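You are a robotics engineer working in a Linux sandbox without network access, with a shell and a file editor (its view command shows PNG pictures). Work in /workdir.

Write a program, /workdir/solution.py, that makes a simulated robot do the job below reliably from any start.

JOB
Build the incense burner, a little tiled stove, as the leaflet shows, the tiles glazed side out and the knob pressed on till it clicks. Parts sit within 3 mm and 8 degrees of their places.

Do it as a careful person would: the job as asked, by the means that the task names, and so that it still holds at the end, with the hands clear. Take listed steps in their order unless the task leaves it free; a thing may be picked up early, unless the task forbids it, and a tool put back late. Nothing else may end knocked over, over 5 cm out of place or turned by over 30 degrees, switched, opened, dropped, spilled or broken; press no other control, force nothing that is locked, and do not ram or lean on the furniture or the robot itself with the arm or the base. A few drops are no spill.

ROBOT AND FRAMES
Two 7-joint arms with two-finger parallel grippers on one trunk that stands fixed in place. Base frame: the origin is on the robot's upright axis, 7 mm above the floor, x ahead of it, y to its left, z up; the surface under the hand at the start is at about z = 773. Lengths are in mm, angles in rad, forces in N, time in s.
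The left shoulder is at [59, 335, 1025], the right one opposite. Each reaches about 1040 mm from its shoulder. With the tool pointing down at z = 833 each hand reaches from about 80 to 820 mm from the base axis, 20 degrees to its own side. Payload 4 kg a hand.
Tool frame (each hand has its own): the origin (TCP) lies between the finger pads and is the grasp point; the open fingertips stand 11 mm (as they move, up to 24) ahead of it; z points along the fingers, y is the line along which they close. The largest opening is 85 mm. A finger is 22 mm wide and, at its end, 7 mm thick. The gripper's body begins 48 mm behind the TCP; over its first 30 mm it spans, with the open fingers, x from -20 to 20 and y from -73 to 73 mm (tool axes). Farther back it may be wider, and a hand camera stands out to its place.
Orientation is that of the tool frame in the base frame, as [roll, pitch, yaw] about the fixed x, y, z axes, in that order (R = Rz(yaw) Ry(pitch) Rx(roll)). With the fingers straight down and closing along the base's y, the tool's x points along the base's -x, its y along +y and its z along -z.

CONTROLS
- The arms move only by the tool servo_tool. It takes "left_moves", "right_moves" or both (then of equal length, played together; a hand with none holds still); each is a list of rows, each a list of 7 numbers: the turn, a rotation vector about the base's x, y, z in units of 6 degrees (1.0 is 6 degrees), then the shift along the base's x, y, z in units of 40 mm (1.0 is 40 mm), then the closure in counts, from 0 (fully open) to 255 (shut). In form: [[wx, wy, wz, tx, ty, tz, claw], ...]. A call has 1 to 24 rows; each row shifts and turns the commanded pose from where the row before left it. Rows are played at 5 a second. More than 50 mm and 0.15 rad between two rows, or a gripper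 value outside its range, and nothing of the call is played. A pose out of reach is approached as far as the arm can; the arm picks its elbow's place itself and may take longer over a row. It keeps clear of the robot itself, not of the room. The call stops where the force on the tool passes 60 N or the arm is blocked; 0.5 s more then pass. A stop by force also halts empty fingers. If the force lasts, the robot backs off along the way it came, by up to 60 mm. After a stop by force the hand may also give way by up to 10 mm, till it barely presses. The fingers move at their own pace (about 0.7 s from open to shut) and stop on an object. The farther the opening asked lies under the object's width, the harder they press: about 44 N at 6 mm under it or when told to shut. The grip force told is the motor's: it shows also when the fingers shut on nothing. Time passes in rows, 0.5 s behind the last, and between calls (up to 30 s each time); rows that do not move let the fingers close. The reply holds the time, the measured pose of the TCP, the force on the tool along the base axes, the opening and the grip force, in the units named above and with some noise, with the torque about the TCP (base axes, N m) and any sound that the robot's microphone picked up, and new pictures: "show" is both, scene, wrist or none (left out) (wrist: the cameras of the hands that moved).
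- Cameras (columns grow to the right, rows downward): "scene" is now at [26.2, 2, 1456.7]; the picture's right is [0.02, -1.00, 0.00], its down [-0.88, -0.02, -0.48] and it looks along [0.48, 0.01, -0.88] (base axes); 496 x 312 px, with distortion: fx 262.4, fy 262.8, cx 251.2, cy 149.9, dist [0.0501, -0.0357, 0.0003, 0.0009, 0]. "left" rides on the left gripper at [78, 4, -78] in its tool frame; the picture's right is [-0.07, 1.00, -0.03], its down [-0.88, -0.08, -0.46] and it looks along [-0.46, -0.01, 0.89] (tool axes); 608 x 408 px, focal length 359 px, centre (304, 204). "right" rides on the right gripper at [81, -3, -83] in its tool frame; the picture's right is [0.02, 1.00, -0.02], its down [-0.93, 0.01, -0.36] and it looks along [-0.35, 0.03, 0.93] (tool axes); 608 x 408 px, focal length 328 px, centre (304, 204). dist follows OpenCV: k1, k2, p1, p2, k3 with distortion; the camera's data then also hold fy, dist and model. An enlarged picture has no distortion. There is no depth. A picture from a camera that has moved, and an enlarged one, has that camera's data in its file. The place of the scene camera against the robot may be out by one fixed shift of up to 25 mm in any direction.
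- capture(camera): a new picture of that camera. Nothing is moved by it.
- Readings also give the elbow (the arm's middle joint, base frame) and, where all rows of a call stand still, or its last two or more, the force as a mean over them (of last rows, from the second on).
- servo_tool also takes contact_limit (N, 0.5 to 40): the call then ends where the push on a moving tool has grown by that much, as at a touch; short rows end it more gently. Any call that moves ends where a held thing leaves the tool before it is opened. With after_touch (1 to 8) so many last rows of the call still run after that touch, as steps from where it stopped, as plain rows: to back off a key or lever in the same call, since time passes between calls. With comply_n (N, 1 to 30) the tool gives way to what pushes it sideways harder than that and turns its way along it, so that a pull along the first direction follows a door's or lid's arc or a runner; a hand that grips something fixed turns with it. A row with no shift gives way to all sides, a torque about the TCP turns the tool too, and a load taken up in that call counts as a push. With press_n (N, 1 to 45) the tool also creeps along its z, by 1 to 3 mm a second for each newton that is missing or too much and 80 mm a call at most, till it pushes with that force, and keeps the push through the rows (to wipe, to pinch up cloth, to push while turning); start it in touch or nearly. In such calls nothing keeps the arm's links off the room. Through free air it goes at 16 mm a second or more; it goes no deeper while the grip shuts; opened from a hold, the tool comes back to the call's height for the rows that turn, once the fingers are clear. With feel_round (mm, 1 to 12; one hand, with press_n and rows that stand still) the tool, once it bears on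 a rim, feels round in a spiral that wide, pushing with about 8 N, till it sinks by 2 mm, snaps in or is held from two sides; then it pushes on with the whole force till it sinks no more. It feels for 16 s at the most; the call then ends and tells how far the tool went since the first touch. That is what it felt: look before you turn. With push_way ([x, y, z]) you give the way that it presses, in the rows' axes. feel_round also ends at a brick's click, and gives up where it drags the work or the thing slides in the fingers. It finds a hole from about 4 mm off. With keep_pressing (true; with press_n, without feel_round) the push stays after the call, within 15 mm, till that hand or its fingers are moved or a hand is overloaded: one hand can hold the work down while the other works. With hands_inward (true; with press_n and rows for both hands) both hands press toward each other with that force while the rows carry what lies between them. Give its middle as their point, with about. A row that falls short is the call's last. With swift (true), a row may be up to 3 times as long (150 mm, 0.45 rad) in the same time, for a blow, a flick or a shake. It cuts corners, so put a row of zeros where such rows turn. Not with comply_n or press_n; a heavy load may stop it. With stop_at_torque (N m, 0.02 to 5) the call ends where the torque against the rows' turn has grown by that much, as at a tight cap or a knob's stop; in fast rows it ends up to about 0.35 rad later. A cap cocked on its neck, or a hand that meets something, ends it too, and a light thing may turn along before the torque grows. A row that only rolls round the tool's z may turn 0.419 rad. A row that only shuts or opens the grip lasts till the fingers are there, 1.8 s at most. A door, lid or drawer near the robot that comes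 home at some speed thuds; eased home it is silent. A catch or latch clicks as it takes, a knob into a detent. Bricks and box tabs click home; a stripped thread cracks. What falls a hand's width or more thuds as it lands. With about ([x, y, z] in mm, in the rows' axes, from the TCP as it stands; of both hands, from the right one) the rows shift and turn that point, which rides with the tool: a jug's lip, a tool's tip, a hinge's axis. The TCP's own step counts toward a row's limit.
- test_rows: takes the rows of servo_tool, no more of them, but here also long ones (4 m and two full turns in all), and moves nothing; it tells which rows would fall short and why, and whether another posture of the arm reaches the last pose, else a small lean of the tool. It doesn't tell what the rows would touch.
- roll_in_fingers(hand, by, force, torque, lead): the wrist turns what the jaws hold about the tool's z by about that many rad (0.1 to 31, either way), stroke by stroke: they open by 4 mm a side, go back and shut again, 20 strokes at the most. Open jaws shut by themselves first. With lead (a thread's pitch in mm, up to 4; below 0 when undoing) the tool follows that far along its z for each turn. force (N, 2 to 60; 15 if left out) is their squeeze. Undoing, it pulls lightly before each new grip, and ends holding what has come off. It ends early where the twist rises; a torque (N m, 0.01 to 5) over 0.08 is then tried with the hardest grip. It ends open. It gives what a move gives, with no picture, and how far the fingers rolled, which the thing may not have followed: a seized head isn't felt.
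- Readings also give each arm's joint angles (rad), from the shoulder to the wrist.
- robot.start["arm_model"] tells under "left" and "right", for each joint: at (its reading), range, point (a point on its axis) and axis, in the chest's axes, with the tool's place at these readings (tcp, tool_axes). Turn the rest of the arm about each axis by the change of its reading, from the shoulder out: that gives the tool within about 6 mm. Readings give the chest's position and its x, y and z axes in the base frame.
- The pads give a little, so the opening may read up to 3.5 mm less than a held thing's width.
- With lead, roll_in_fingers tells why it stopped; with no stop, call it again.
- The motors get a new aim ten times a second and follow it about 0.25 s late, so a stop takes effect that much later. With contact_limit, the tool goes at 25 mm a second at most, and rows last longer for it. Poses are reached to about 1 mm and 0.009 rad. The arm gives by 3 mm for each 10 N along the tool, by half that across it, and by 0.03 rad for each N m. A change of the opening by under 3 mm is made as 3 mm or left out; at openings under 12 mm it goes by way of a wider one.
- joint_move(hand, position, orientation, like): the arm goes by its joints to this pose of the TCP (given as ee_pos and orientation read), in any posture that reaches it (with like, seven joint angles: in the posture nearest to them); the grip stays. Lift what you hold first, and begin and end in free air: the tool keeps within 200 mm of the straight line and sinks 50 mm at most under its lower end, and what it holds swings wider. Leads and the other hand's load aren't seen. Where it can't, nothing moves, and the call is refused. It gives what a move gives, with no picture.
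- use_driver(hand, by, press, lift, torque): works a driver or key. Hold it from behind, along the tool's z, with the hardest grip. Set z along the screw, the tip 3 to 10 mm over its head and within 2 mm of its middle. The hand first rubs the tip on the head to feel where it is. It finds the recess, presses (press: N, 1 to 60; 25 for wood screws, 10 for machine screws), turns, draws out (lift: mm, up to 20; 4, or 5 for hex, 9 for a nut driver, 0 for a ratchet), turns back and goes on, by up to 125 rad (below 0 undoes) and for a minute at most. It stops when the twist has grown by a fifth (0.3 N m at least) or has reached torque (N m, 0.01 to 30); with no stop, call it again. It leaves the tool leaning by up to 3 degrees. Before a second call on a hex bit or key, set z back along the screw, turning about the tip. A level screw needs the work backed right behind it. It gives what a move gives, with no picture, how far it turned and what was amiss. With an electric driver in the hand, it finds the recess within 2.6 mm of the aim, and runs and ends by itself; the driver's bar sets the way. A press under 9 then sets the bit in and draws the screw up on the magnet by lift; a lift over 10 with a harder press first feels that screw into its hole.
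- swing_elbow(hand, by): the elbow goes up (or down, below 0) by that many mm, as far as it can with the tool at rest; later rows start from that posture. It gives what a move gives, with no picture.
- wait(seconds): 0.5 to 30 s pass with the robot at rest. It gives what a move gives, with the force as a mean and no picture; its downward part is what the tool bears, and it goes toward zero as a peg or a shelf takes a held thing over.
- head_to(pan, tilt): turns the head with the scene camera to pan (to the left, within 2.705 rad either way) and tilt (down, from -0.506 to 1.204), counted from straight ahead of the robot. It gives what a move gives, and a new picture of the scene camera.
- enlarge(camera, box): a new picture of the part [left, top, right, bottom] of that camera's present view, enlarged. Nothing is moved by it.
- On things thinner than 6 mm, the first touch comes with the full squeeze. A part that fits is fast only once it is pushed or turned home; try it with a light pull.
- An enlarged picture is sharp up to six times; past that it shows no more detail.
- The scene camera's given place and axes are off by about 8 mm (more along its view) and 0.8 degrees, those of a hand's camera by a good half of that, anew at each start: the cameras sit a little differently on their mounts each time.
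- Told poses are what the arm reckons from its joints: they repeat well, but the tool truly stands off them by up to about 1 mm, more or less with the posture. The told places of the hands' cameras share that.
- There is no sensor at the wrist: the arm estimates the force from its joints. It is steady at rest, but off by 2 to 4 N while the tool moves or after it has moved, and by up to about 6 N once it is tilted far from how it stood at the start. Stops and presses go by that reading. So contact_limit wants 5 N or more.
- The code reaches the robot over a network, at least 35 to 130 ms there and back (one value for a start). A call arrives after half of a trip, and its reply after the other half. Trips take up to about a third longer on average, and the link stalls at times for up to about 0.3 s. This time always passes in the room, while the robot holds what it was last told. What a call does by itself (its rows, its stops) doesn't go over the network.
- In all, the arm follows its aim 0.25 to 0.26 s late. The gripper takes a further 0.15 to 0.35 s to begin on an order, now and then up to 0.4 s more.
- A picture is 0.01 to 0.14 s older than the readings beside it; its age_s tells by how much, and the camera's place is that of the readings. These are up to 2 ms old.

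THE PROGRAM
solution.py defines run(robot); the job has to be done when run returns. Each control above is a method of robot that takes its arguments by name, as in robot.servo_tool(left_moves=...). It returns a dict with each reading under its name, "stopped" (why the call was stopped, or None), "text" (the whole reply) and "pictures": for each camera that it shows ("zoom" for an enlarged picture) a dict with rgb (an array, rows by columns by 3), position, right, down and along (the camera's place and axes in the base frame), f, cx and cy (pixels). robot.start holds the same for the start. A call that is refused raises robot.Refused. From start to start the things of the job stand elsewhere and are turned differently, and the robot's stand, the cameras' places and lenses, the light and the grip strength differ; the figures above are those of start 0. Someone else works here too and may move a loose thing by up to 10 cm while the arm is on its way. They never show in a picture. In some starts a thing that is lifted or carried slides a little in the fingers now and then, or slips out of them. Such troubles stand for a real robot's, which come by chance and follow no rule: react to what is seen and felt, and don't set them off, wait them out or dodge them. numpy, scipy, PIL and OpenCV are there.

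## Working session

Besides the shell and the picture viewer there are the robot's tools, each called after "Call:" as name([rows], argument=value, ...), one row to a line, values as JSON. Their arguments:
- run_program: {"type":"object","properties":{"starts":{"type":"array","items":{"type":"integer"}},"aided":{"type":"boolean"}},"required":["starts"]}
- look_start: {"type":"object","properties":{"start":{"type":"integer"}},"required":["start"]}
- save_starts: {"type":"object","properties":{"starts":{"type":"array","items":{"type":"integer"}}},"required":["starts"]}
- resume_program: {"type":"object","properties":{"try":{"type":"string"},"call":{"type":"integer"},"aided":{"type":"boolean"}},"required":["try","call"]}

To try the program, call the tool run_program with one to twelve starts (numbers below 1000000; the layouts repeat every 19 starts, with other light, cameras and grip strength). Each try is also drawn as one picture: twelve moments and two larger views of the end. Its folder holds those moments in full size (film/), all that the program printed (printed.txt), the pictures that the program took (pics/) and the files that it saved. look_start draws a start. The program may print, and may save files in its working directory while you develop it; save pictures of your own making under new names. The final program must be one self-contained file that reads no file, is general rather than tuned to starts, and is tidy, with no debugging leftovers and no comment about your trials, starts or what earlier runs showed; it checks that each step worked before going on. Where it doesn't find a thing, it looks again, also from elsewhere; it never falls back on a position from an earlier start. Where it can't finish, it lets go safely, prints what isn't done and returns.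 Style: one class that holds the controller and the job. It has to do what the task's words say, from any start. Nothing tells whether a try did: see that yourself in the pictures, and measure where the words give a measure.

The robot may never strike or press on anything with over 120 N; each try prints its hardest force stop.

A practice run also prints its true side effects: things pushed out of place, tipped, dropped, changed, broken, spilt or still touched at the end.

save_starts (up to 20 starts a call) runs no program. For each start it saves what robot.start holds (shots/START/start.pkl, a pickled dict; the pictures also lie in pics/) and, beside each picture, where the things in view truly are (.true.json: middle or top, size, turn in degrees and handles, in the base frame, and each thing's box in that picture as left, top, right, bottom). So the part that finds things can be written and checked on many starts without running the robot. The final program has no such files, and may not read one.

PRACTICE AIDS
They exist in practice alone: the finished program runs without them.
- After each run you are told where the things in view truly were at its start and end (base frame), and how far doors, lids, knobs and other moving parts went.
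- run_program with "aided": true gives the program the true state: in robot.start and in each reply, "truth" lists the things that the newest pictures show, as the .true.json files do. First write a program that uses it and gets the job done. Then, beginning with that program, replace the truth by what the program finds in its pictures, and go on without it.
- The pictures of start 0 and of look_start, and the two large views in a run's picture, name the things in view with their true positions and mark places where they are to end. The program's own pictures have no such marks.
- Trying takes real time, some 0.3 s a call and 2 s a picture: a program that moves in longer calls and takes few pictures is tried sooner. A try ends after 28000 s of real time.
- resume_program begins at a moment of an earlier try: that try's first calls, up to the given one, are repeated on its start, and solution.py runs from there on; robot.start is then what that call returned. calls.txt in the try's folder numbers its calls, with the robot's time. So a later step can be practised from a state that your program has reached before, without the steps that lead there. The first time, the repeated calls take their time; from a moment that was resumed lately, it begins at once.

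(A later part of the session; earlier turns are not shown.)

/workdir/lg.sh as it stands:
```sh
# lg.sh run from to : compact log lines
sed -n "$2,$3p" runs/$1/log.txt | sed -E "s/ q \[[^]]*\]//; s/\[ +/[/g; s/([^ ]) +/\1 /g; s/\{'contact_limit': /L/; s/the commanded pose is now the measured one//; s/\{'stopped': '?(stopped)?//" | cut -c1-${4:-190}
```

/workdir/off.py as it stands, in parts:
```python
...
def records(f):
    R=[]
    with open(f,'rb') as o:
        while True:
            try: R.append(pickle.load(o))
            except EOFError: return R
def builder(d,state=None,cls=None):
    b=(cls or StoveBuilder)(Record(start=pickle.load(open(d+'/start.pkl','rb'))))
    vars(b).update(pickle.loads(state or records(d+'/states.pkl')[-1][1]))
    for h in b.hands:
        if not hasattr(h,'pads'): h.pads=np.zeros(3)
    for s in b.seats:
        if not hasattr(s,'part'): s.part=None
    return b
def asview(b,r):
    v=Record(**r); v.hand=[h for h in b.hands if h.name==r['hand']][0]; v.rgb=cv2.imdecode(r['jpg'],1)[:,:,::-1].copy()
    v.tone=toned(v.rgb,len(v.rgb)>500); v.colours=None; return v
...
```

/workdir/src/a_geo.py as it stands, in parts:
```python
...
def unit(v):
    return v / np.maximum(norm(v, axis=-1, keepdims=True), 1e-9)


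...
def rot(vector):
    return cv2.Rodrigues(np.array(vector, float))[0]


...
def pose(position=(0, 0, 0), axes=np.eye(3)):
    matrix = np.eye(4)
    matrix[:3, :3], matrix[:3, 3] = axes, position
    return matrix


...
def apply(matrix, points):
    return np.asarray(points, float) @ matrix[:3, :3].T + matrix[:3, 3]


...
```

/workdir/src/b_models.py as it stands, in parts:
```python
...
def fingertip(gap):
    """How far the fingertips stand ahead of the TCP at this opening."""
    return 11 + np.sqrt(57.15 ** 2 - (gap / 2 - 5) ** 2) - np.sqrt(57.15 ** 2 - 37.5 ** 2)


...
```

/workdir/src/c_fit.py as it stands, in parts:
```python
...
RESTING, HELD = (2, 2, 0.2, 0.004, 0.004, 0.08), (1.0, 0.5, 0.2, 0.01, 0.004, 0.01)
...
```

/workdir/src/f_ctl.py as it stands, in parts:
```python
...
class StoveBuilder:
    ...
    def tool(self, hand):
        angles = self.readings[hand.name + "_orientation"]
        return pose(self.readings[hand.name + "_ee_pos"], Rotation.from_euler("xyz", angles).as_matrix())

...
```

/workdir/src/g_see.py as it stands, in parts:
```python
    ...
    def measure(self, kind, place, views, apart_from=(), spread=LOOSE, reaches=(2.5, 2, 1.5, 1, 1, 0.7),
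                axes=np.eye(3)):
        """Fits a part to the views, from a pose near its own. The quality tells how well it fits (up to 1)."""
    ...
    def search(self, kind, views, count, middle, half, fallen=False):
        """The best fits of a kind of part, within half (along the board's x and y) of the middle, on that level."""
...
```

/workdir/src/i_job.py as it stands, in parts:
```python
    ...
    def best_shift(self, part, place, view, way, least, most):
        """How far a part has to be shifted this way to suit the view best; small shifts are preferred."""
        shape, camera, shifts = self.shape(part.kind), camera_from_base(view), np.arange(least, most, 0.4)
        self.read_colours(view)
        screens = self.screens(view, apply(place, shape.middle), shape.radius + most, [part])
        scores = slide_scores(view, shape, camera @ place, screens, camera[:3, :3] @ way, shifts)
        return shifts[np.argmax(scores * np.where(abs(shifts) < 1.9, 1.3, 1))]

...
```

View /workdir/runs/021_start80/film.png

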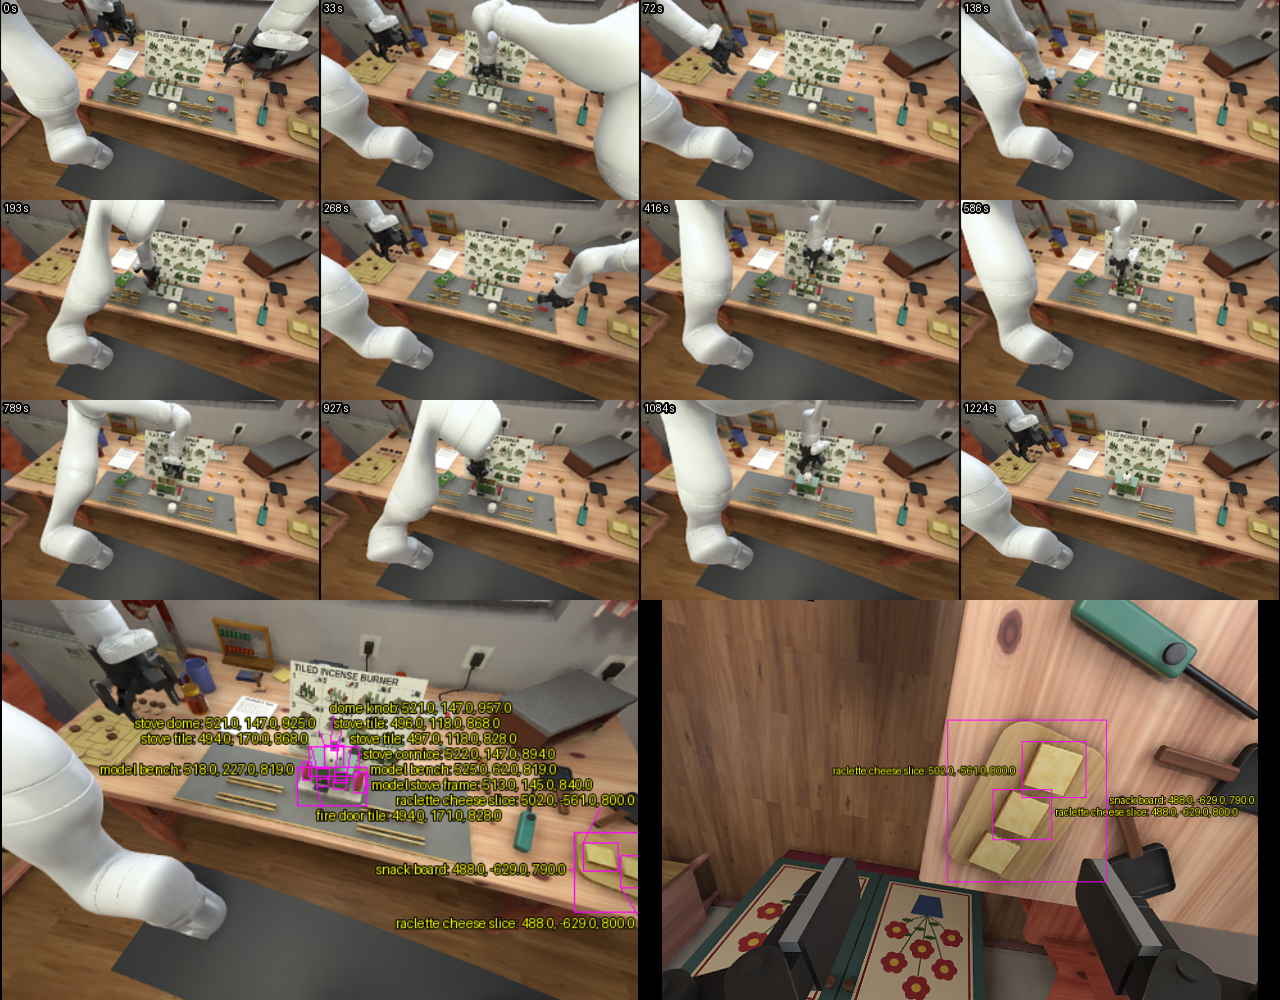

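```bash
cd /workdir && sed -n 1,58p src/b_models.py; sh lg.sh 021_start80 58 125 170
```

```text
# ---------------------------------------------------------------- the kit, at scale 1
# Each part's origin is the middle of its foot. The stove's front and a tile's glaze face -y.

BASE_TOP, POST_TOP, POST_PITCH, STOVE_Y = 16.0, 99.2, 54.75, 8.8
TILE_HEIGHT, CORNICE_PLUG, CORNICE_TOP = 41.2, 7.7, 16.2
VENT_COUNT, VENT_RADIUS, VENT_HEIGHT = 6, 27.0, 25.0
BOARD_HALF, BOARD_THICKNESS = np.array([131.1, 448.8]), 9.3


def frame_solids():
    solids = [box((-103.75, 103.75), (-55.7, 55.7), (0, BASE_TOP), WHITE),
              box((-51.7, -3), (-51.8, -27.5), (BASE_TOP - 1, BASE_TOP + 0.3), DARK)]
    for i, j in product((-1, 1), repeat=2):
        solids.append(box((i * 74.6, i * 95.4), (STOVE_Y + j * 17.8, STOVE_Y + j * 25.2),
                          (BASE_TOP - 1, BASE_TOP + 0.07), GREY))
    a, b = 4.6, 7.7
    middle = [((-a, a), (-b, b)), ((-b, b), (a, b)), ((-b, b), (-b, -a))]
    corner = [((-a, b), (-a, b)), ((a, b), (-b, b)), ((-b, b), (a, b)), ((-b, -a), (-b, -a))]
    for i, j in product((-1, 0, 1), (-1, 1)):
        for xs, ys in corner if i else middle:
            solids.append(box(i * POST_PITCH + (i or 1) * np.array(xs), STOVE_Y + j * (POST_PITCH / 2 + np.array(ys)),
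                              (BASE_TOP, POST_TOP), GREEN))
    return solids


def board_solids():
    """The work board with its racks; the origin is on its top, and x points to the leaflet."""
    deep, wide = BOARD_HALF
    solids = [box((-deep, deep), (-wide, wide), (-BOARD_THICKNESS, -0.1), TAN),
              box((4.9 - deep, deep - 4.9), (4.9 - wide, wide - 4.9), (-1, 0), GREY)]
    for x, end, rail in product((-24.5, -93.0), (-1, 1), (-1, 1)):
        solids.append(box((x + rail * 4.9, x + rail * 11.4), (end * 127.3, end * 318.6), (0, 10.7), TAN))
    return solids


def leaflet_solids():
    """The room that the leaflet and its stand may take behind the board."""
    return [(np.array([(x, y, z) for y in (-236, 176) for x, z in ((139, -9), (255, 275), (330, 275), (330, -9))],
                      float), WHITE)]


TILE = [rounded((-22.4, 22.4), (-0.6, 3.6), (0, TILE_HEIGHT), 1.0, TAN),
        rounded((-22.4, 22.4), (-3.6, -0.6), (0, TILE_HEIGHT), 1.0, GREEN)]
BENCH_LEGS = [box((-9.5, 9.5), (end * 18.6, end * 24.35), (0, 21.9), TAN) for end in (-1, 1)]
SOLIDS = {
    "frame": frame_solids(),
    "board": board_solids(),
    "leaflet": leaflet_solids(),
    "tile": TILE,
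    "door": TILE + [box((-15.7, 15.7), (-4.2, -3.6), (5.5, 33.5), DARK),
                    box((-13.5, -4.5), (-5.4, -4.2), (18, 21.5), BRASS)],
    "bench": [rounded((-11.5, 11.5), (-29.9, 29.9), (27.6, 33.1), 1.9, RED),
              rounded((-11.6, 11.6), (-30.3, 30.3), (21.9, 27.6), 1.0, TAN)] + BENCH_LEGS,
    "cornice": [rounded((-67.3, 67.3), (-40, 40), (CORNICE_PLUG, CORNICE_TOP), 2.8, GREEN),
                rounded((-49.8, 49.8), (-18.3, 18.3), (0, CORNICE_PLUG + 2), 1.8, TAN),
                lathe([(22.1, CORNICE_TOP), (22.1, 24.3)], WHITE),
fill #97 <left bench bench>
 pick #97 <plan left <bench [340.84 573.85 791.76] z[-0. -0. 1.] y115.8> to left bench cost 0.8 w59.1 gap71 [-1.49 0. 35.96] z[0.14 0. -0.99] y180.0>
   . r #98 7 [389.8 -535.4 1054.9] err [-1.7 -1.4 0.6] F [-1.2, 0.8, 1.7] gap 85.2 0.0 t 131.3 
   . l #99 8 [345.12 564.96 887.13] err [-0.02 -1.26 -2.53] F [0.3, -0.2, -0.6] gap 71.2 0.0 t 133.5 
   view 21 pick
  = measure <fit bench q0.85 s0.92 c0.96 n234 v[-0.85 -0.82 0.01 0. 0. -0. ] [339.98 573.03 791.77] z[0. -0. 1.] y115.7> 0.0s
  = measure <fit bench q0.84 s0.91 c0.96 n234 v[-2.62 -1.68 0.01 0. 0. -0. ] [340.01 573.04 791.77] z[0. -0. 1.] y115.7> 0.0s
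  = measure <fit bench q0.85 s0.92 c0.96 n234 v[0.94 0.03 0.01 0. 0. -0. ] [339.97 573.02 791.77] z[0. -0. 1.] y115.7> 0.0s
  = measure <fit bench q0.85 s0.92 c0.96 n234 v[0.01 -0.04 0.01 0. 0. 0. ] [339.99 573. 791.78] z[0. -0. 1.] y115.7> 0.0s
   . l #102 7 [340.34 571.94 827.79] err [-0.94 -0.14 -1.39] F [-0.4, -0.2, -1.1] gap 71.2 0.1 t 137.6 L8} 
   . l #103 1 [340.34 571.94 827.79] err [-0.04 0.66 -0.19] F [-0.2, -0.8, -1.6] gap 71.2 0.0 t 138.4 L8} 
   . l #104 1 [340.34 571.94 827.79] err [-0.14 0.26 -0.29] F [0.2, -0.3, -1.9] gap 58.8 27.6 t 140.2 
   . l #105 5 [340.34 571.94 887.79] err [0.26 -0.44 0.11] F [0.2, -0.2, -1.6] gap 58.8 27.5 t 141.8 
 put #105 <left> <left bench bench>
   . l #107 29 [512.44 230.41 865.08] err [-0.24 0.99 -0.68] F [0.5, -0.5, -1.3] gap 58.8 28.3 t 148.9 
   view 22 put
  = measure_level <fit frame q0.63 s0.81 c0.58 n458 v[-0.63 1.85 0. -0. 0. -0. ] [507.06 146.28 791.76] z[0. 0. 1.] y-87.4> 0.1s
  sight_load #109 <left> <>
   = measure <fit bench q0.61 s0.67 c0.93 n210 v[1.14 0.01 0.03 0. -0. -0. ] [512.26 231.45 828.68] z[-0.01 0. 1. ] y-87.2> 0.0s
  = sight_load 1.32 0.0s
   . l #110 3 [511.87 228.93 847.02] err [0.33 0.07 -0.72] F [1.0, -0.1, -0.1] gap 58.8 28.4 t 151.6 L8} 
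   . l #111 1 [511.87 228.93 847.02] err [-0.17 0.07 0.18] F [1.0, -0.1, -0.7] gap 58.8 27.7 t 152.3 L8} 
   . l #112 11 [511.87 228.93 827.78] err [0.03 -0.13 16.52] F [-0.2, 0.5, -1.1] gap 58.8 27.5 t 153.9 L7} "stopped in row 5 (left hand): the force on the tool changed by
  correct_height #112 <left> -1.68
   . l #113 3 [511.87 228.93 856.71] err [-0.07 0.17 0.29] F [-0.3, -0.2, -2.0] gap 58.8 27.7 t 155.1 
   . l #114 1 [511.79 230.66 856.71] err [-0.29 -0.36 -0.31] F [0.1, -0.4, -1.9] gap 58.8 28.1 t 155.8 
   view 23 put
  = measure_level <fit frame q0.48 s0.82 c0.29 n385 v[0.24 1.81 0. 0. 0. -0. ] [507.3 146.17 791.76] z[0. -0. 1.] y-87.4> 0.1s
  sight_load #116 <left> <>
   = measure <fit bench q0.50 s0.54 c0.95 n200 v[-0.15 0.15 -0. -0. 0. 0. ] [512.08 228.68 817.73] z[-0.01 0. 1. ] y-87.3> 0.0s
  = sight_load 1.47 0.0s
   . l #117 2 [512.04 229.01 848.83] err [-0.24 0.49 -0.33] F [0.3, 0.1, -0.2] gap 58.8 27.6 t 158.1 L8} 
   . l #118 1 [512.04 229.01 848.83] err [-0.24 0.29 0.07] F [0.4, 0.0, -0.1] gap 58.8 27.7 t 158.9 L8} 
   . l #119 11 [512.04 229.01 829.7 ] err [0.46 -0.21 14.3 ] F [0.0, -0.4, 0.6] gap 58.8 27.6 t 160.7 L7} "stopped in row 6 (left hand): the force on the tool changed by 
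  correct_height #119 <left> 0.43
   . l #120 3 [512.04 229.01 856.4 ] err [-0.44 -0.01 0.1 ] F [0.0, -0.4, -1.1] gap 58.8 27.5 t 161.9 
   . l #121 1 [512.06 228.57 856.4 ] err [0.14 -0.47 0.3 ] F [0.7, 0.2, -1.4] gap 58.8 27.9 t 162.6 
   view 24 put
  = measure_level <fit frame q0.52 s0.83 c0.34 n377 v[2.09 -0.08 0. -0. 0. -0. ] [507.39 146.04 791.76] z[0. 0. 1.] y-87.5> 0.1s
  sight_load #123 <left> <>
   = measure <fit bench q0.48 s0.53 c0.94 n211 v[-0.09 -0.03 -0. 0. -0. 0. ] [512.34 228.57 819.45] z[-0. 0. 1.] y-87.6> 0.0s
  = sight_load 0.11 0.0s
   . l #124 2 [512.23 229.49 848.31] err [-0.13 0.01 0.09] F [0.8, -0.1, -1.1] gap 58.8 27.6 t 164.9 L8} 
   . l #125 11 [512.23 229.49 829.15] err [-0.13 -0.09 14.75] F [0.6, 0.1, -1.1] gap 58.8 27.1 t 166.7 L7} "stopped in row 6 (left hand): the force on the tool changed by
  correct_height #125 <left> 0.01
   . l #126 3 [512.23 229.49 856.3 ] err [-0.23 0.11 0. ] F [1.2, -0.1, -1.4] gap 58.8 28.2 t 167.9 
   . l #127 1 [512.27 228.58 856.3 ] err [-0.07 0.02 0. ] F [0.7, 0.2, -0.9] gap 58.8 27.8 t 168.7 
   view 25 put
  = measure_level <fit frame q0.47 s0.83 c0.26 n370 v[0.44 -0.32 0. 0. 0. -0. ] [507.82 145.76 791.76] z[0. -0. 1.] y-87.5> 0.1s
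  sight_load #129 <left> <>
   = measure <fit bench q0.49 s0.54 c0.94 n211 v[-0.04 -0.01 0. 0. -0. 0. ] [512.62 229.1 819.26] z[-0. 0. 1.] y-87.7> 0.0s
  = sight_load 0.05 0.0s
   . l #130 2 [512.78 227.41 848.36] err [-0.08 0.29 -0.16] F [-0.2, 0.0, 0.6] gap 58.8 27.6 t 170.9 L8} 
   . l #131 11 [512.78 227.41 829.45] err [0.42 -0.01 14.75] F [0.4, 0.3, 0.8] gap 58.8 28.1 t 172.7 L7} "stopped in row 6 (left hand): the force on the tool changed by a
  correct_height #131 <left> -0.24
   . l #132 3 [512.78 227.41 856.6 ] err [0.22 0.29 0.1 ] F [-0.6, 1.9, -0.9] gap 58.8 27.8 t 173.9 
   . l #133 1 [512.73 228.55 856.6 ] err [-0.13 0.25 -0. ] F [-0.5, 0.7, -0.6] gap 58.8 27.9 t 174.6 
   view 26 put
  = measure_level <fit frame q0.45 s0.82 c0.25 n370 v[1.98 0.04 0. 0. 0. -0. ] [507.81 145.77 791.76] z[0. -0. 1.] y-87.6> 0.1s
  sight_load #135 <left> <>
   = measure <fit bench q0.50 s0.55 c0.94 n210 v[-0.01 -0. 0. 0. -0. 0. ] [512.83 228.65 819.31] z[0. 0. 1.] y-87.2> 0.0s
  = sight_load 0.02 0.0s
   . l #136 2 [511.83 228.55 848.55] err [-0.33 0.65 -0.05] F [0.0, -1.0, -0.2] gap 58.8 28.1 t 176.9 L8} 
   . l #137 1 [511.83 228.55 848.55] err [0.37 -0.75 -0.15] F [0.2, -0.9, -0.3] gap 58.8 28.1 t 177.7 L8} 
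   . l #138 1 [511.83 228.55 848.55] err [0.07 0.15 -0.05] F [0.8, -0.9, -0.4] gap 58.8 27.7 t 178.4 L8} 
   . l #139 11 [511.83 228.55 829.53] err [0.47 0.25 14.47] F [-0.1, -0.6, 0.1] gap 58.8 27.9 t 180.2 L7} "stopped in row 6 (left hand): the force on the tool changed by 
  correct_height #139 <left> 0.15
   . l #140 3 [511.83 228.55 856.4 ] err [-0.43 -0.15 0.1 ] F [0.2, -0.3, -1.9] gap 58.8 27.4 t 181.3 
```

```bash
cd /workdir && cat vw.py; python vw.py 021_start80 22 23 26 30; sh lg.sh 021_start80 170 235 150 | grep -v '= measure <fit bench q0.8'
```

```text
from off import *
# vw.py run n n n : views with the believed models drawn
def pic(d,r,k=1.0):
    b=builder(d,r['state']); v=asview(b,r); items=[]
    for t in b.things:
        if t.kind=='leaflet': continue
        P=v.tool@v.hand.grip if t is v.hand.load else t.pose; sh=b.shape(t.kind)
        items.append((sh,camera_from_base(v)@P,b.screens(v,apply(P,sh.middle),sh.radius,[t])))
    im=draw(v,items,k*608/v.rgb.shape[1]); cv2.putText(im,f"{r['n']} {r['tag']}",(3,14),0,.5,(0,255,255)); return im
if __name__=='__main__':
    ims=[]
    for a in sys.argv[1:]:
        if '_' in a: d='runs/'+a; R={r['n']:r for r in records(d+'/views.pkl')}
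        else: ims.append(pic(d,R[int(a)]))
    mont(ims,'tmp/a.png',3 if len(ims)!=4 else 2)
   . l #169 3 [513.35 228.8 856.4 ] err [-0.15 0. 0.1 ] F [0.7, 0.1, -1.7] gap 58.8 27.9 t 209.3 
   . l #170 1 [513.36 228.62 856.4 ] err [-0.06 0.28 -0.1 ] F [0.7, 0.1, -1.7] gap 58.8 28.1 t 210.0 
  !! put the bench does not go into its place
 !! fill the bench does not go into its place
recover #170
  . l #172 3 [513.36 228.62 886.4 ] err [-0.06 -0.32 0.5 ] F [-0.1, 0.0, -0.8] gap 58.8 27.7 t 212.3 
  . l #173 3 [513.36 228.62 916.4 ] err [0.34 -0.22 0.1 ] F [-0.5, 1.4, -1.6] gap 58.8 27.5 t 213.4 
  . l #174 3 [513.36 228.62 946.4 ] err [-0.66 0.18 -0.3 ] F [0.9, -0.1, -1.2] gap 58.8 27.8 t 214.6 
 set_down #174 <left>
  put #174 <left> <free spot>
    . l #176 41 [519.31 307.47 850.79] err [0.79 1.13 -0.29] F [-1.1, -0.1, 0.2] gap 58.8 27.9 t 224.0 
    view 31 put
   sight_load #178 <left> <>
    = measure <fit bench q0.50 s0.55 c0.94 n210 v[0.01 0.04 0. 0. -0. -0. ] [519.73 308.82 813.65] z[0. 0. 1.] y4.0> 0.0s
   = sight_load 0.03 0.1s
    . l #179 3 [519.33 307.41 832.79] err [0.27 0.29 -0.49] F [0.8, 0.1, -0.1] gap 58.8 28.1 t 226.5 L8} 
    . l #180 8 [519.33 307.41 819.28] err [0.07 0.59 11.12] F [0.5, -1.6, 0.0] gap 58.8 27.6 t 228.1 L7} "stopped in row 5 (left hand): the force on t
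    . l #181 1 [519.33 307.41 830.4 ] err [0.07 0.69 0. ] F [0.4, -1.5, 0.1] gap 58.8 27.6 t 228.9 
    . l #182 1 [519.33 307.41 830.4 ] err [0.07 0.69 0. ] F [0.3, -1.4, 0.0] gap 70.8 0.1 t 230.1 
    . l #183 5 [519.33 307.41 890.4 ] err [0.07 0.59 0.7 ] F [0.0, 0.0, 0.8] gap 70.8 0.0 t 231.6 
    view 32 put
   = measure <fit bench q0.25 s0.30 c0.73 n228 v[0.75 -0.04 -0. 0. 0. 0. ] [519.71 307.49 791.7 ] z[0. 0. 1.] y4.1> 0.0s
   = measure <fit bench q0.25 s0.30 c0.73 n228 v[0.6 1.89 0.01 -0. -0. 0. ] [519.71 307.43 791.71] z[0. 0. 1.] y4.1> 0.0s
   = measure <fit bench q0.26 s0.31 c0.74 n229 v[0.82 -1. 0.01 -0. -0. 0. ] [519.63 308.53 791.71] z[0. 0. 1.] y4.0> 0.0s
fill #185 <left bench bench>
 pick #185 <plan left <bench [523.27 308.23 791.69] z[0. 0. 1.] y4.1> to left bench cost 0.8 w59.1 gap71 [1.49 0. 35.96] z[-0.14 0. -0.99] y180.0>
   . l #186 24 [513.42 307.54 887.13] err [-0.22 0.16 1.07] F [-0.7, -0.3, -0.7] gap 70.8 0.0 t 238.3 
   view 33 pick
  = measure <fit bench q0.76 s0.82 c0.96 n208 v[0.53 -0.02 0. -0. 0. -0.01] [523.79 308.21 791.76] z[0. 0. 1.] y-176.5> 0.0s
  = measure <fit bench q0.78 s0.85 c0.96 n208 v[0.64 -1.93 0. -0. 0. -0.01] [523.78 308.3 791.76] z[0. 0. 1.] y-176.5> 0.0s
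  = measure <fit bench q0.75 s0.82 c0.97 n208 v[0.41 1.88 0. -0. 0. -0.01] [523.8 308.12 791.76] z[0. 0. 1.] y-176.5> 0.0s
   . l #189 8 [521.87 308.03 827.65] err [-1.27 0.57 -0.75] F [0.5, -0.3, 1.3] gap 70.8 0.1 t 242.6 L8} 
   . l #190 1 [521.87 308.03 827.65] err [0.83 -0.43 -0.05] F [0.9, 1.0, -0.9] gap 70.8 0.0 t 243.3 L8} 
   . l #191 1 [521.87 308.03 827.65] err [0.63 -0.93 0.25] F [0.6, 1.0, -0.4] gap 58.8 28.4 t 245.2 
   . l #192 5 [521.87 308.03 887.65] err [0.23 -0.23 1.05] F [0.0, -0.2, 0.0] gap 58.8 28.3 t 246.8 
 put #192 <left> <left bench bench>
   . l #193 20 [513.26 230.29 865.46] err [-0.46 -0.79 0.04] F [0.7, 0.0, 0.2] gap 58.8 27.7 t 251.4 
   view 34 put
  = measure_level <fit frame q0.69 s0.92 c0.53 n523 v[0.22 1.38 -0. -0. -0. -0. ] [508.52 145.13 791.75] z[-0. 0. 1.] y-87.6> 0.1s
  sight_load #195 <left> <>
  = sight_load 0.44 0.0s
   . l #196 3 [513.46 229.24 847.43] err [0.14 0.26 -0.53] F [1.3, 0.3, -0.9] gap 58.8 27.5 t 254.1 L8} 
   . l #197 11 [513.46 229.24 828.89] err [0.34 0.46 9.51] F [-0.2, 0.1, 0.2] gap 58.8 27.5 t 256.4 L7} "stopped in row 9 (left hand): the force on th
   . l #198 1 [513.46 229.24 838.4 ] err [0.44 0.46 0. ] F [-0.2, 0.0, 0.0] gap 58.8 27.7 t 257.1 
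   . l #199 1 [513.46 229.24 838.4 ] err [-0.46 0.06 0.2 ] F [0.6, -0.6, -0.4] gap 70.8 0.0 t 258.3 
   . l #200 5 [513.46 229.24 898.4 ] err [-0.46 0.26 0.1 ] F [-0.3, 0.1, 0.0] gap 70.8 0.0 t 259.9 
   view 35 put
  = measure <fit bench q0.79 s0.88 c0.96 n153 v[-2.35 -0.17 -0.02 -0. 0. -0. ] [513.32 228.2 802.2 ] z[-0. 0. 1.] y92.1> 0.0s
  = measure <fit bench q0.79 s0.88 c0.96 n152 v[1.4 -0.02 -0.02 -0. -0. -0. ] [513.08 228.2 802.2 ] z[-0. 0. 1.] y92.1> 0.0s
fill #202 <right bench bench>
 pick #202 <plan right <bench [480.16 -196.91 791.76] z[0. -0. 1.] y1.2> to right bench cost 0.7 w59.1 gap71 [1.49 0. 35.96] z[-0.14 0. -0.99] y180.0>
   . l #203 10 [393.1 534.4 1054.9] err [-0.4 0.1 -0.1] F [0.6, -0.5, -1.7] gap 70.8 0.0 t 263.8 
   . r #204 16 [470.3 -197.12 887.13] err [-1.4 -0.78 0.07] F [0.9, 0.2, 1.5] gap 71.2 0.1 t 267.6 
   view 36 pick
  = measure <fit bench q0.76 s0.83 c0.97 n208 v[0.79 0.86 -0.01 -0. 0. -0.01] [480.95 -196.06 791.74] z[0. 0. 1.] y-179.2> 0.0s
  = measure <fit bench q0.77 s0.83 c0.97 n208 v[0.83 -1.08 -0.01 -0. 0. -0.01] [480.95 -195.99 791.75] z[0. 0. 1.] y-179.2> 0.0s
  = measure <fit bench q0.77 s0.83 c0.97 n208 v[0.75 2.8 -0.01 0. 0. -0.01] [480.95 -196.11 791.74] z[0. -0. 1.] y-179.2> 0.0s
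  = measure <fit bench q0.76 s0.82 c0.97 n208 v[0.01 0.13 -0. -0. 0. 0. ] [480.96 -195.98 791.74] z[0. 0. 1.] y-179.1> 0.0s
   . r #207 8 [479.65 -196.3 827.72] err [-0.15 -0.4 0.28] F [0.3, -0.1, 1.9] gap 71.2 0.2 t 271.8 L8} 
   . r #208 1 [479.65 -196.3 827.72] err [-0.15 -0.6 0.48] F [0.3, 0.1, 1.9] gap 58.8 27.7 t 273.5 
   . r #209 5 [479.65 -196.3 887.72] err [-0.15 -0.2 0.78] F [0.8, 0.9, 0.2] gap 58.8 27.3 t 275.1 
```

View /workdir/tmp/a.png

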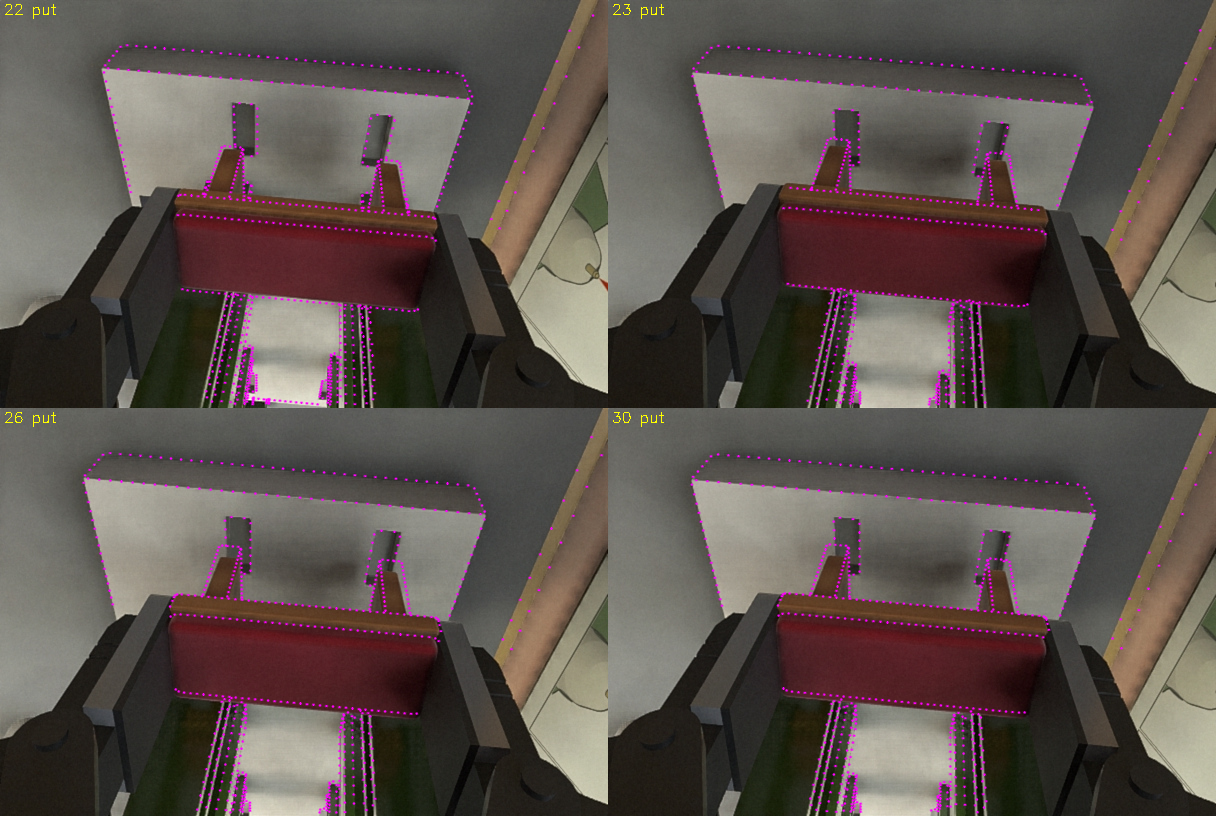

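```bash
cd /workdir && grep -n 'HELD\|^LEVEL\|^LOOSE\|^RESTING' src/*.py; sed -n '/^def slide_scores/,/^def /p' src/*.py | head -40; sed -n '/^def fit_edges/,/^def /p' src/c_fit.py; cat > t56.py <<'E'
from off import *
import re
np.set_printoptions(precision=1,suppress=True,linewidth=200)
out=[]
for d in sorted(glob.glob('runs/01[5-9]_*')+glob.glob('runs/02[01]_*')):
    L=open(d+'/log.txt').read().split('\n'); touch={}; cur=None; first={}; k=0; seat=''
    for l in L:
        m=re.match(r' *put #\d+ <(\w+)> <(.*)>',l)
        if m: k=0; seat=m.group(2)
        m=re.match(r' *view (\d+) (\w+)',l)
        if m: cur=int(m.group(1)); first[cur]=(k,seat); k+=1
        if cur is not None and "'contact_limit': 7" in l:
            touch[cur]=float(re.search(r'err \[([^\]]*)\]',l).group(1).split()[2])-10; cur=None
    for r in records(d+'/views.pkl'):
        if r['tag']!='put': continue
        st=pickle.loads(r['state']); h=[h for h in st['hands'] if h.name==r['hand']][0]
        if not h.load: continue
        r.update(d=d,touch=touch.get(r['n']),k=first[r['n']][0],seat=first[r['n']][1],kind=h.load.kind); out.append(r)
pickle.dump(out,open('tmp/held.pkl','wb')); print(len(out))
E
python t56.py; ls -la tmp/held.pkl
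```

```text
src/b_models.py:72:LOOSE_FITTING = ("cornice", "dish", "cone", "dome")
src/c_fit.py:6:LOOSE, LEVEL = (3, 3, 2, 0.08, 0.08, 0.15), (3, 3, 0.03, 0.004, 0.004, 0.15)
src/c_fit.py:8:RESTING, HELD = (2, 2, 0.2, 0.004, 0.004, 0.08), (1.0, 0.5, 0.2, 0.01, 0.004, 0.01)
src/i_job.py:89:        fit = self.measure(part.kind, start, [view], [part], HELD, (1.5, 1, 0.7, 0.5), view.tool[:3, :3])
def slide_scores(view, shape, to_camera, screens, way, offsets):
    """How well a shape's edges and their colours show (0 to 1) when it is shifted this way by each offset.

    Edges count by how far such a shift moves them in the picture.
    """
    scores = []
    for number, offset in enumerate(offsets):
        shifted = pose(way * offset) @ to_camera
        if number % 4 == 0:
            index = visible_edges(view, shape, shifted, screens, 0.75)
        where, across = edge_pixels(view, shape, shifted, index)
        weight = (unit(edge_pixels(view, shape, pose(way) @ shifted, index)[0] - where) * across).sum(1) ** 2
        colour = look_up(view, np.array([where + 4 * across, where - 4 * across]), shape.edge_colour[index]).max(0)
        scores.append(weight @ (edge_strength(view, where, 2 * across) * (0.2 + 0.8 * colour)) / (weight.sum() + 3))
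    return np.array(scores)


def open_sight(view, solids):
def fit_edges(sights, spread, reaches, start=None):
    """Finds the parameters that lay the models' edges on the pictures' edges.

    A sight is (view, shape, function from the parameters to the shape's pose in the camera's
    frame, screens). Spread is each parameter's prior deviation from zero, and reaches are the
    search widths in mm, round by round. Returns the parameters, their deviations and the share
    of each sight's edges that was found.
    """
    spread = np.asarray(spread, float)
    values = np.zeros(len(spread)) if start is None else np.array(start, float)
    found = np.zeros((len(sights), 2))
    indices = [None] * len(sights)
    for number, reach in enumerate(reaches):
        slopes, offsets, weights, widths = [np.zeros((0, len(spread)))], [[]], [[]], [[]]
        for k, (view, shape, place, screens) in enumerate(sights):
            to_camera = place(values)
            if number % 2 == 0:
                indices[k] = visible_edges(view, shape, to_camera, screens)
            index = indices[k]
            found[k] = 0, len(index)
            if len(index) < 4:
                continue
            where, across = edge_pixels(view, shape, to_camera, index)
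            per_mm = view.focal / np.median(apply(to_camera, shape.edge[index])[:, 2])
            width = np.clip(reach * per_mm, 1.6, 60)
            offset, weight = nearest_edges(view, where, across, width)
            found[k, 0] = (np.minimum(2 * weight, 1) * (abs(offset) < max(1.0, 0.45 * per_mm))).sum()
            moved = [pixels(view, apply(place(values + step), shape.edge[index])) for step in np.diag(spread * 1e-3)]
            slopes.append(((np.array(moved) - where) * across).sum(2).T * 1e3)
            offsets.append(offset)
            weights.append(0.1 * weight / (1 + (0.25 * per_mm) ** 2))
            widths.append(np.full(len(index), width))
        slope, offset, weight, width = (np.concatenate(a) for a in (slopes, offsets, weights, widths))
        step = np.zeros(len(spread))
        for _ in range(4):
            trust = weight / (1 + ((offset - slope @ step) / (0.5 * width)) ** 2) ** 2
            normal = slope.T * trust @ slope + np.eye(len(spread))
            step = np.linalg.solve(normal, slope.T @ (trust * offset) - values / spread)
        values = values + step * spread
    return Record(values=values, deviation=np.sqrt(np.diag(inverse(normal))) * spread,
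                  shares=found[:, 0] / np.maximum(found[:, 1], 1), count=found[:, 1].sum(),
                  share=found[:, 0].sum() / max(found[:, 1].sum(), 1))


def best_fit(fits):Traceback (most recent call last):
  File "/workdir/t56.py", line 14, in <module>
    for r in records(d+'/views.pkl'):
             ~~~~~~~^^^^^^^^^^^^^^^^
  File "/workdir/off.py", line 22, in records
    with open(f,'rb') as o:
         ~~~~^^^^^^^^
FileNotFoundError: [Errno 2] No such file or directory: 'runs/016_start19/views.pkl'
ls: cannot access 'tmp/held.pkl': No such file or directory
```

```bash
cd /workdir && ls runs/*/views.pkl | tr '\n' ' '; sed -i "s|^for d in sorted(.*|import os\nfor d in [d for d in sorted(glob.glob('runs/01[5-9]_*')+glob.glob('runs/02[0-9]_*')) if os.path.exists(d+'/views.pkl')]:|" t56.py; python t56.py; ls -la tmp/held.pkl; df -h /workdir | tail -1
```

```text
runs/008_start8/views.pkl runs/009_start0/views.pkl runs/009_start1/views.pkl runs/009_start2/views.pkl runs/009_start3/views.pkl runs/009_start4/views.pkl runs/009_start5/views.pkl runs/009_start6/views.pkl runs/009_start7/views.pkl runs/009_start8/views.pkl runs/010_start3/views.pkl runs/011_start0/views.pkl runs/011_start1/views.pkl runs/011_start2/views.pkl runs/011_start3/views.pkl runs/011_start4/views.pkl runs/011_start5/views.pkl runs/011_start6/views.pkl runs/011_start7/views.pkl runs/011_start8/views.pkl runs/012_start0/views.pkl runs/012_start4/views.pkl runs/013_start0/views.pkl runs/013_start1/views.pkl runs/013_start2/views.pkl runs/013_start3/views.pkl runs/013_start4/views.pkl runs/013_start5/views.pkl runs/013_start6/views.pkl runs/013_start7/views.pkl runs/013_start8/views.pkl runs/015_start20/views.pkl runs/015_start21/views.pkl runs/015_start24/views.pkl runs/015_start25/views.pkl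 runs/015_start26/views.pkl runs/015_start27/views.pkl runs/017_start38/views.pkl runs/017_start41/views.pkl runs/017_start42/views.pkl runs/017_start64/views.pkl runs/017_start65/views.pkl runs/018_start39/views.pkl runs/018_start40/views.pkl runs/018_start43/views.pkl runs/018_start44/views.pkl runs/018_start57/views.pkl runs/018_start61/views.pkl runs/019_start58/views.pkl runs/019_start60/views.pkl runs/019_start62/views.pkl runs/019_start63/views.pkl runs/019_start83/views.pkl runs/019_start84/views.pkl runs/020_start59/views.pkl runs/020_start60/views.pkl runs/020_start63/views.pkl runs/020_start76/views.pkl runs/020_start83/views.pkl runs/020_start84/views.pkl runs/021_start77/views.pkl runs/021_start78/views.pkl runs/021_start79/views.pkl runs/021_start80/views.pkl runs/021_start81/views.pkl runs/021_start82/views.pkl 809
-rw-r--r-- 1 agent agent 100631198 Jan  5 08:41 tmp/held.pkl
/dev/vda        252G  6.2G   75G   8% /
```

```bash
cd /workdir && cat > t57.py <<'E'
from off import *
np.set_printoptions(precision=1,suppress=True,linewidth=200)
H=pickle.load(open('tmp/held.pkl','rb')); out=[]
kinds=sys.argv[1].split(',')
for r in H:
    if r['kind'] not in kinds or r['k'] or 'free' in r['seat']: continue
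    b=builder(r['d'],r['state']); v=asview(b,r); h=v.hand; part=h.load; before=v.tool@h.grip
    slide=b.best_shift(part,before,v,-Z,-8,16); start=pose(-Z*slide*(abs(slide)>1.3))@before
    A=v.tool[:3,:3]
    def M(P): return b.measure(part.kind,P,[v],[part],HELD,(1.5,1,.7,.5),A)
    f0=M(start); t=time.time()
    pivot=apply(v.tool,fingertip(h.width)*Z-5*Z)
    C=[(dx,a,M(pose(pivot+dx*unit(A[:,0]*(1,1,0)),rot(A[:,1]*a))@pose(-pivot)@start)) for dx in (0,-2,2,-4,4) for a in (0,-.1,.1,-.2,.2)]
    dx,a,f=max(C,key=lambda c:c[2].share-0.01*abs(c[0])-0.3*abs(c[1]))
    print(r['d'][5:],r['n'],part.kind,'slide %.1f'%slide,'s0 %.2f'%f0.share,(f0.pose-before)[:3,3]@A,'| best',dx,a,'%.2f'%f.share,(f.pose-before)[:3,3]@A,'touch',None if r['touch'] is None else round(r['touch'],1),'<<<' if f.share>f0.share+.07 else '',flush=True)
E
python t57.py bench
```

```text
015_start20 22 bench slide -0.8 s0 0.89 [-0.8  0.  -0. ] | best -2 0 0.92 [-0.8  0.  -0.2] touch 0.8 
015_start20 25 bench slide -1.2 s0 0.90 [-0.5 -0.  -0. ] | best 0 0 0.90 [-0.5 -0.  -0. ] touch -0.3 
015_start21 22 bench slide 1.2 s0 0.58 [1.  0.1 0. ] | best 0 -0.1 0.95 [-1.4  0.1  0.3] touch 6.1 <<<
015_start21 26 bench slide -0.8 s0 0.94 [-0.7  0.  -0. ] | best 0 0 0.94 [-0.7  0.  -0. ] touch 0.3 
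015_start24 22 bench slide 0.0 s0 0.96 [-0.1 -0.  -0. ] | best 0 0 0.96 [-0.1 -0.  -0. ] touch 0.1 
015_start24 25 bench slide -0.8 s0 0.87 [-0.3 -0.  -0. ] | best 0 0 0.87 [-0.3 -0.  -0. ] touch -0.5 
015_start25 22 bench slide -0.4 s0 0.92 [-0.4  0.  -0. ] | best 0 0 0.92 [-0.4  0.  -0. ] touch 0.2 
015_start25 25 bench slide 1.6 s0 0.55 [-0.6 -0.   1.6] | best 0 0.1 0.70 [1.5 0.1 1.9] touch 8.5 <<<
015_start25 37 bench slide 2.8 s0 0.94 [-0.3  0.   2.8] | best 0 0 0.94 [-0.3  0.   2.8] touch None 
015_start26 22 bench slide 0.4 s0 0.75 [ 0.1 -0.1  0. ] | best 2 -0.1 0.98 [-1.7 -0.1 -0. ] touch 0.5 <<<
015_start26 25 bench slide 1.6 s0 0.88 [ 0.8 -0.   1.6] | best 0 0 0.88 [ 0.8 -0.   1.6] touch None 
015_start27 22 bench slide 1.6 s0 0.89 [-0.1 -0.4  1.6] | best 0 0 0.89 [-0.1 -0.4  1.6] touch 3.1 
015_start27 30 bench slide 0.8 s0 0.95 [ 0.6 -0.   0.1] | best 0 0 0.95 [ 0.6 -0.   0.1] touch 0.4 
017_start38 22 bench slide -0.4 s0 0.92 [-0.1 -0.2 -0. ] | best 0 0 0.92 [-0.1 -0.2 -0. ] touch 0.8 
017_start38 29 bench slide -1.2 s0 0.74 [-0.2 -0.1 -0. ] | best 0 -0.1 0.79 [-3.7  0.2  0.3] touch -0.2 
017_start41 22 bench slide 4.0 s0 0.89 [-0.6  0.   4. ] | best 0 0 0.89 [-0.6  0.   4. ] touch None 
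017_start42 22 bench slide -0.8 s0 0.87 [-0.5 -0.  -0. ] | best 0 0 0.87 [-0.5 -0.  -0. ] touch 0.3 
017_start64 26 bench slide -0.4 s0 0.83 [-0.2  0.1 -0. ] | best 0 0 0.83 [-0.2  0.1 -0. ] touch 3.7 
017_start64 44 bench slide -1.2 s0 0.93 [-1.  0. -0.] | best -2 0 0.96 [-1.5  0.   0.3] touch 0.2 
017_start65 26 bench slide -0.8 s0 0.85 [-0.6 -0.  -0. ] | best -2 0 0.89 [-1.1  0.   0.3] touch -0.2 
017_start65 33 bench slide -0.4 s0 0.71 [ 0.  -0.1 -0. ] | best 0 0.1 0.85 [2.8 0.1 0.2] touch 1.2 <<<
018_start39 22 bench slide 0.0 s0 0.91 [-0.1 -0.1 -0. ] | best 0 0 0.91 [-0.1 -0.1 -0. ] touch -0.4 
018_start40 30 bench slide -1.2 s0 0.93 [-0.7  0.1 -0. ] | best 0 0 0.93 [-0.7  0.1 -0. ] touch -0.1 
018_start40 39 bench slide -0.8 s0 0.92 [-0.7 -0.  -0. ] | best 0 0 0.92 [-0.7 -0.  -0. ] touch 3.5 
018_start43 22 bench slide 0.0 s0 0.98 [ 0.   0.1 -0. ] | best 0 0 0.98 [ 0.   0.1 -0. ] touch -0.0 
018_start43 25 bench slide -0.8 s0 0.91 [-0.4 -0.  -0. ] | best 0 0 0.91 [-0.4 -0.  -0. ] touch -0.1 
018_start44 22 bench slide -1.6 s0 0.86 [-0.  -0.1 -1.6] | best 0 0 0.86 [-0.  -0.1 -1.6] touch 3.6 
018_start57 26 bench slide 0.4 s0 0.92 [-0.2 -0.   0. ] | best 0 0 0.92 [-0.2 -0.   0. ] touch 3.8 
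018_start57 31 bench slide 0.0 s0 0.95 [ 0.  -0.1  0. ] | best 0 0 0.95 [ 0.  -0.1  0. ] touch -0.2 
018_start61 26 bench slide -0.8 s0 0.93 [-0.5 -0.  -0. ] | best 0 0 0.93 [-0.5 -0.  -0. ] touch -0.7 
018_start61 35 bench slide -1.6 s0 0.96 [ 0.3  0.2 -1.6] | best 0 0 0.96 [ 0.3  0.2 -1.6] touch -0.0 
019_start58 22 bench slide 0.4 s0 0.92 [ 0.2 -0.2  0. ] | best 0 0 0.92 [ 0.2 -0.2  0. ] touch 0.2 
019_start58 25 bench slide -0.4 s0 0.93 [ 0.1  0.1 -0. ] | best 0 0 0.93 [ 0.1  0.1 -0. ] touch 0.1 
019_start60 22 bench slide -0.4 s0 0.88 [-0.2 -0.   0. ] | best 0 0 0.88 [-0.2 -0.   0. ] touch -0.4 
019_start62 22 bench slide -0.8 s0 0.83 [-0.6  0.  -0. ] | best 0 0 0.83 [-0.6  0.  -0. ] touch -0.0 
019_start63 22 bench slide -0.8 s0 0.91 [-0.6 -0.1 -0. ] | best 0 0 0.91 [-0.6 -0.1 -0. ] touch 0.2 
019_start63 25 bench slide -2.8 s0 0.77 [ 0.2 -0.2 -2.8] | best 0 0 0.77 [ 0.2 -0.2 -2.8] touch None 
019_start83 26 bench slide -1.2 s0 0.97 [-0.7 -0.1 -0. ] | best 0 0 0.97 [-0.7 -0.1 -0. ] touch -0.6 
019_start84 22 bench slide -0.4 s0 0.88 [-0.3 -0.1 -0. ] | best 0 0 0.88 [-0.3 -0.1 -0. ] touch 3.1 
019_start84 33 bench slide -1.2 s0 0.93 [-0.4  0.  -0. ] | best 0 0 0.93 [-0.4  0.  -0. ] touch -0.7 
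020_start60 26 bench slide -0.4 s0 0.94 [-0.4 -0.1 -0. ] | best 0 0 0.94 [-0.4 -0.1 -0. ] touch -0.3 
020_start60 40 bench slide -1.2 s0 0.76 [-0.5  0.1 -0. ] | best 0 0 0.76 [-0.5  0.1 -0. ] touch -0.5 
020_start63 22 bench slide -0.8 s0 0.77 [-0.5  0.1 -0. ] | best 0 0 0.77 [-0.5  0.1 -0. ] touch -1.2 
020_start63 25 bench slide -1.2 s0 0.92 [-0.7 -0.1 -0. ] | best 0 0 0.92 [-0.7 -0.1 -0. ] touch -0.1 
020_start76 22 bench slide 0.8 s0 0.91 [ 0.4 -0.   0. ] | best 0 0 0.91 [ 0.4 -0.   0. ] touch -0.5 
020_start76 25 bench slide 0.0 s0 0.94 [ 0.1  0.  -0. ] | best 0 0 0.94 [ 0.1  0.  -0. ] touch -0.5 
020_start83 26 bench slide 3.2 s0 0.80 [ 0.7 -0.1  3.2] | best 0 0 0.80 [ 0.7 -0.1  3.2] touch None 
020_start83 37 bench slide 0.8 s0 0.98 [0.6 0.  0. ] | best 0 0 0.98 [0.6 0.  0. ] touch 0.4 
020_start84 22 bench slide -0.4 s0 0.88 [-0.4 -0.  -0. ] | best -2 0 0.90 [-0.8 -0.  -0.3] touch -0.8 
020_start84 35 bench slide -1.2 s0 0.93 [-0.4 -0.1 -0. ] | best 0 0 0.93 [-0.4 -0.1 -0. ] touch -0.3 
021_start77 22 bench slide -1.2 s0 0.88 [-0.6 -0.  -0. ] | best 0 0 0.88 [-0.6 -0.  -0. ] touch 0.5 
021_start77 25 bench slide -0.4 s0 0.84 [-0.   0.1 -0. ] | best 0 0 0.84 [-0.   0.1 -0. ] touch -0.3 
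021_start78 22 bench slide 0.0 s0 0.86 [ 0.2  0.1 -0. ] | best 0 0 0.86 [ 0.2  0.1 -0. ] touch 3.9 
021_start78 32 bench slide -1.2 s0 0.92 [-0.7 -0.  -0. ] | best 0 0 0.92 [-0.7 -0.  -0. ] touch 0.0 
021_start79 22 bench slide -0.8 s0 0.94 [-0.6  0.  -0. ] | best 0 0 0.94 [-0.6  0.  -0. ] touch -0.4 
021_start79 25 bench slide -0.8 s0 0.89 [-0.6 -0.1 -0. ] | best 0 0 0.89 [-0.6 -0.1 -0. ] touch 4.0 
021_start80 22 bench slide 1.6 s0 0.67 [ 0.1 -0.2  1.6] | best 0 -0.1 0.95 [-2.5 -0.1  1.9] touch 6.5 <<<
021_start80 34 bench slide -0.8 s0 0.95 [-0.5 -0.  -0. ] | best 0 0 0.95 [-0.5 -0.  -0. ] touch -0.5 
021_start80 37 bench slide -0.8 s0 0.96 [-0.6 -0.2 -0. ] | best 0 0 0.96 [-0.6 -0.2 -0. ] touch -0.5 
021_start81 22 bench slide 1.2 s0 0.86 [1.  0.1 0.1] | best 0 0 0.86 [1.  0.1 0.1] touch 1.8 
021_start81 28 bench slide -0.8 s0 0.86 [-0.2  0.  -0. ] | best 0 0 0.86 [-0.2  0.  -0. ] touch -0.8 
021_start82 22 bench slide -0.4 s0 0.83 [-0.2  0.2 -0. ] | best 0 0 0.83 [-0.2  0.2 -0. ] touch -0.2 
021_start82 25 bench slide -1.2 s0 0.94 [-0.5  0.  -0. ] | best -2 0 0.96 [-1.2  0.   0.3] touch -0.8 
```

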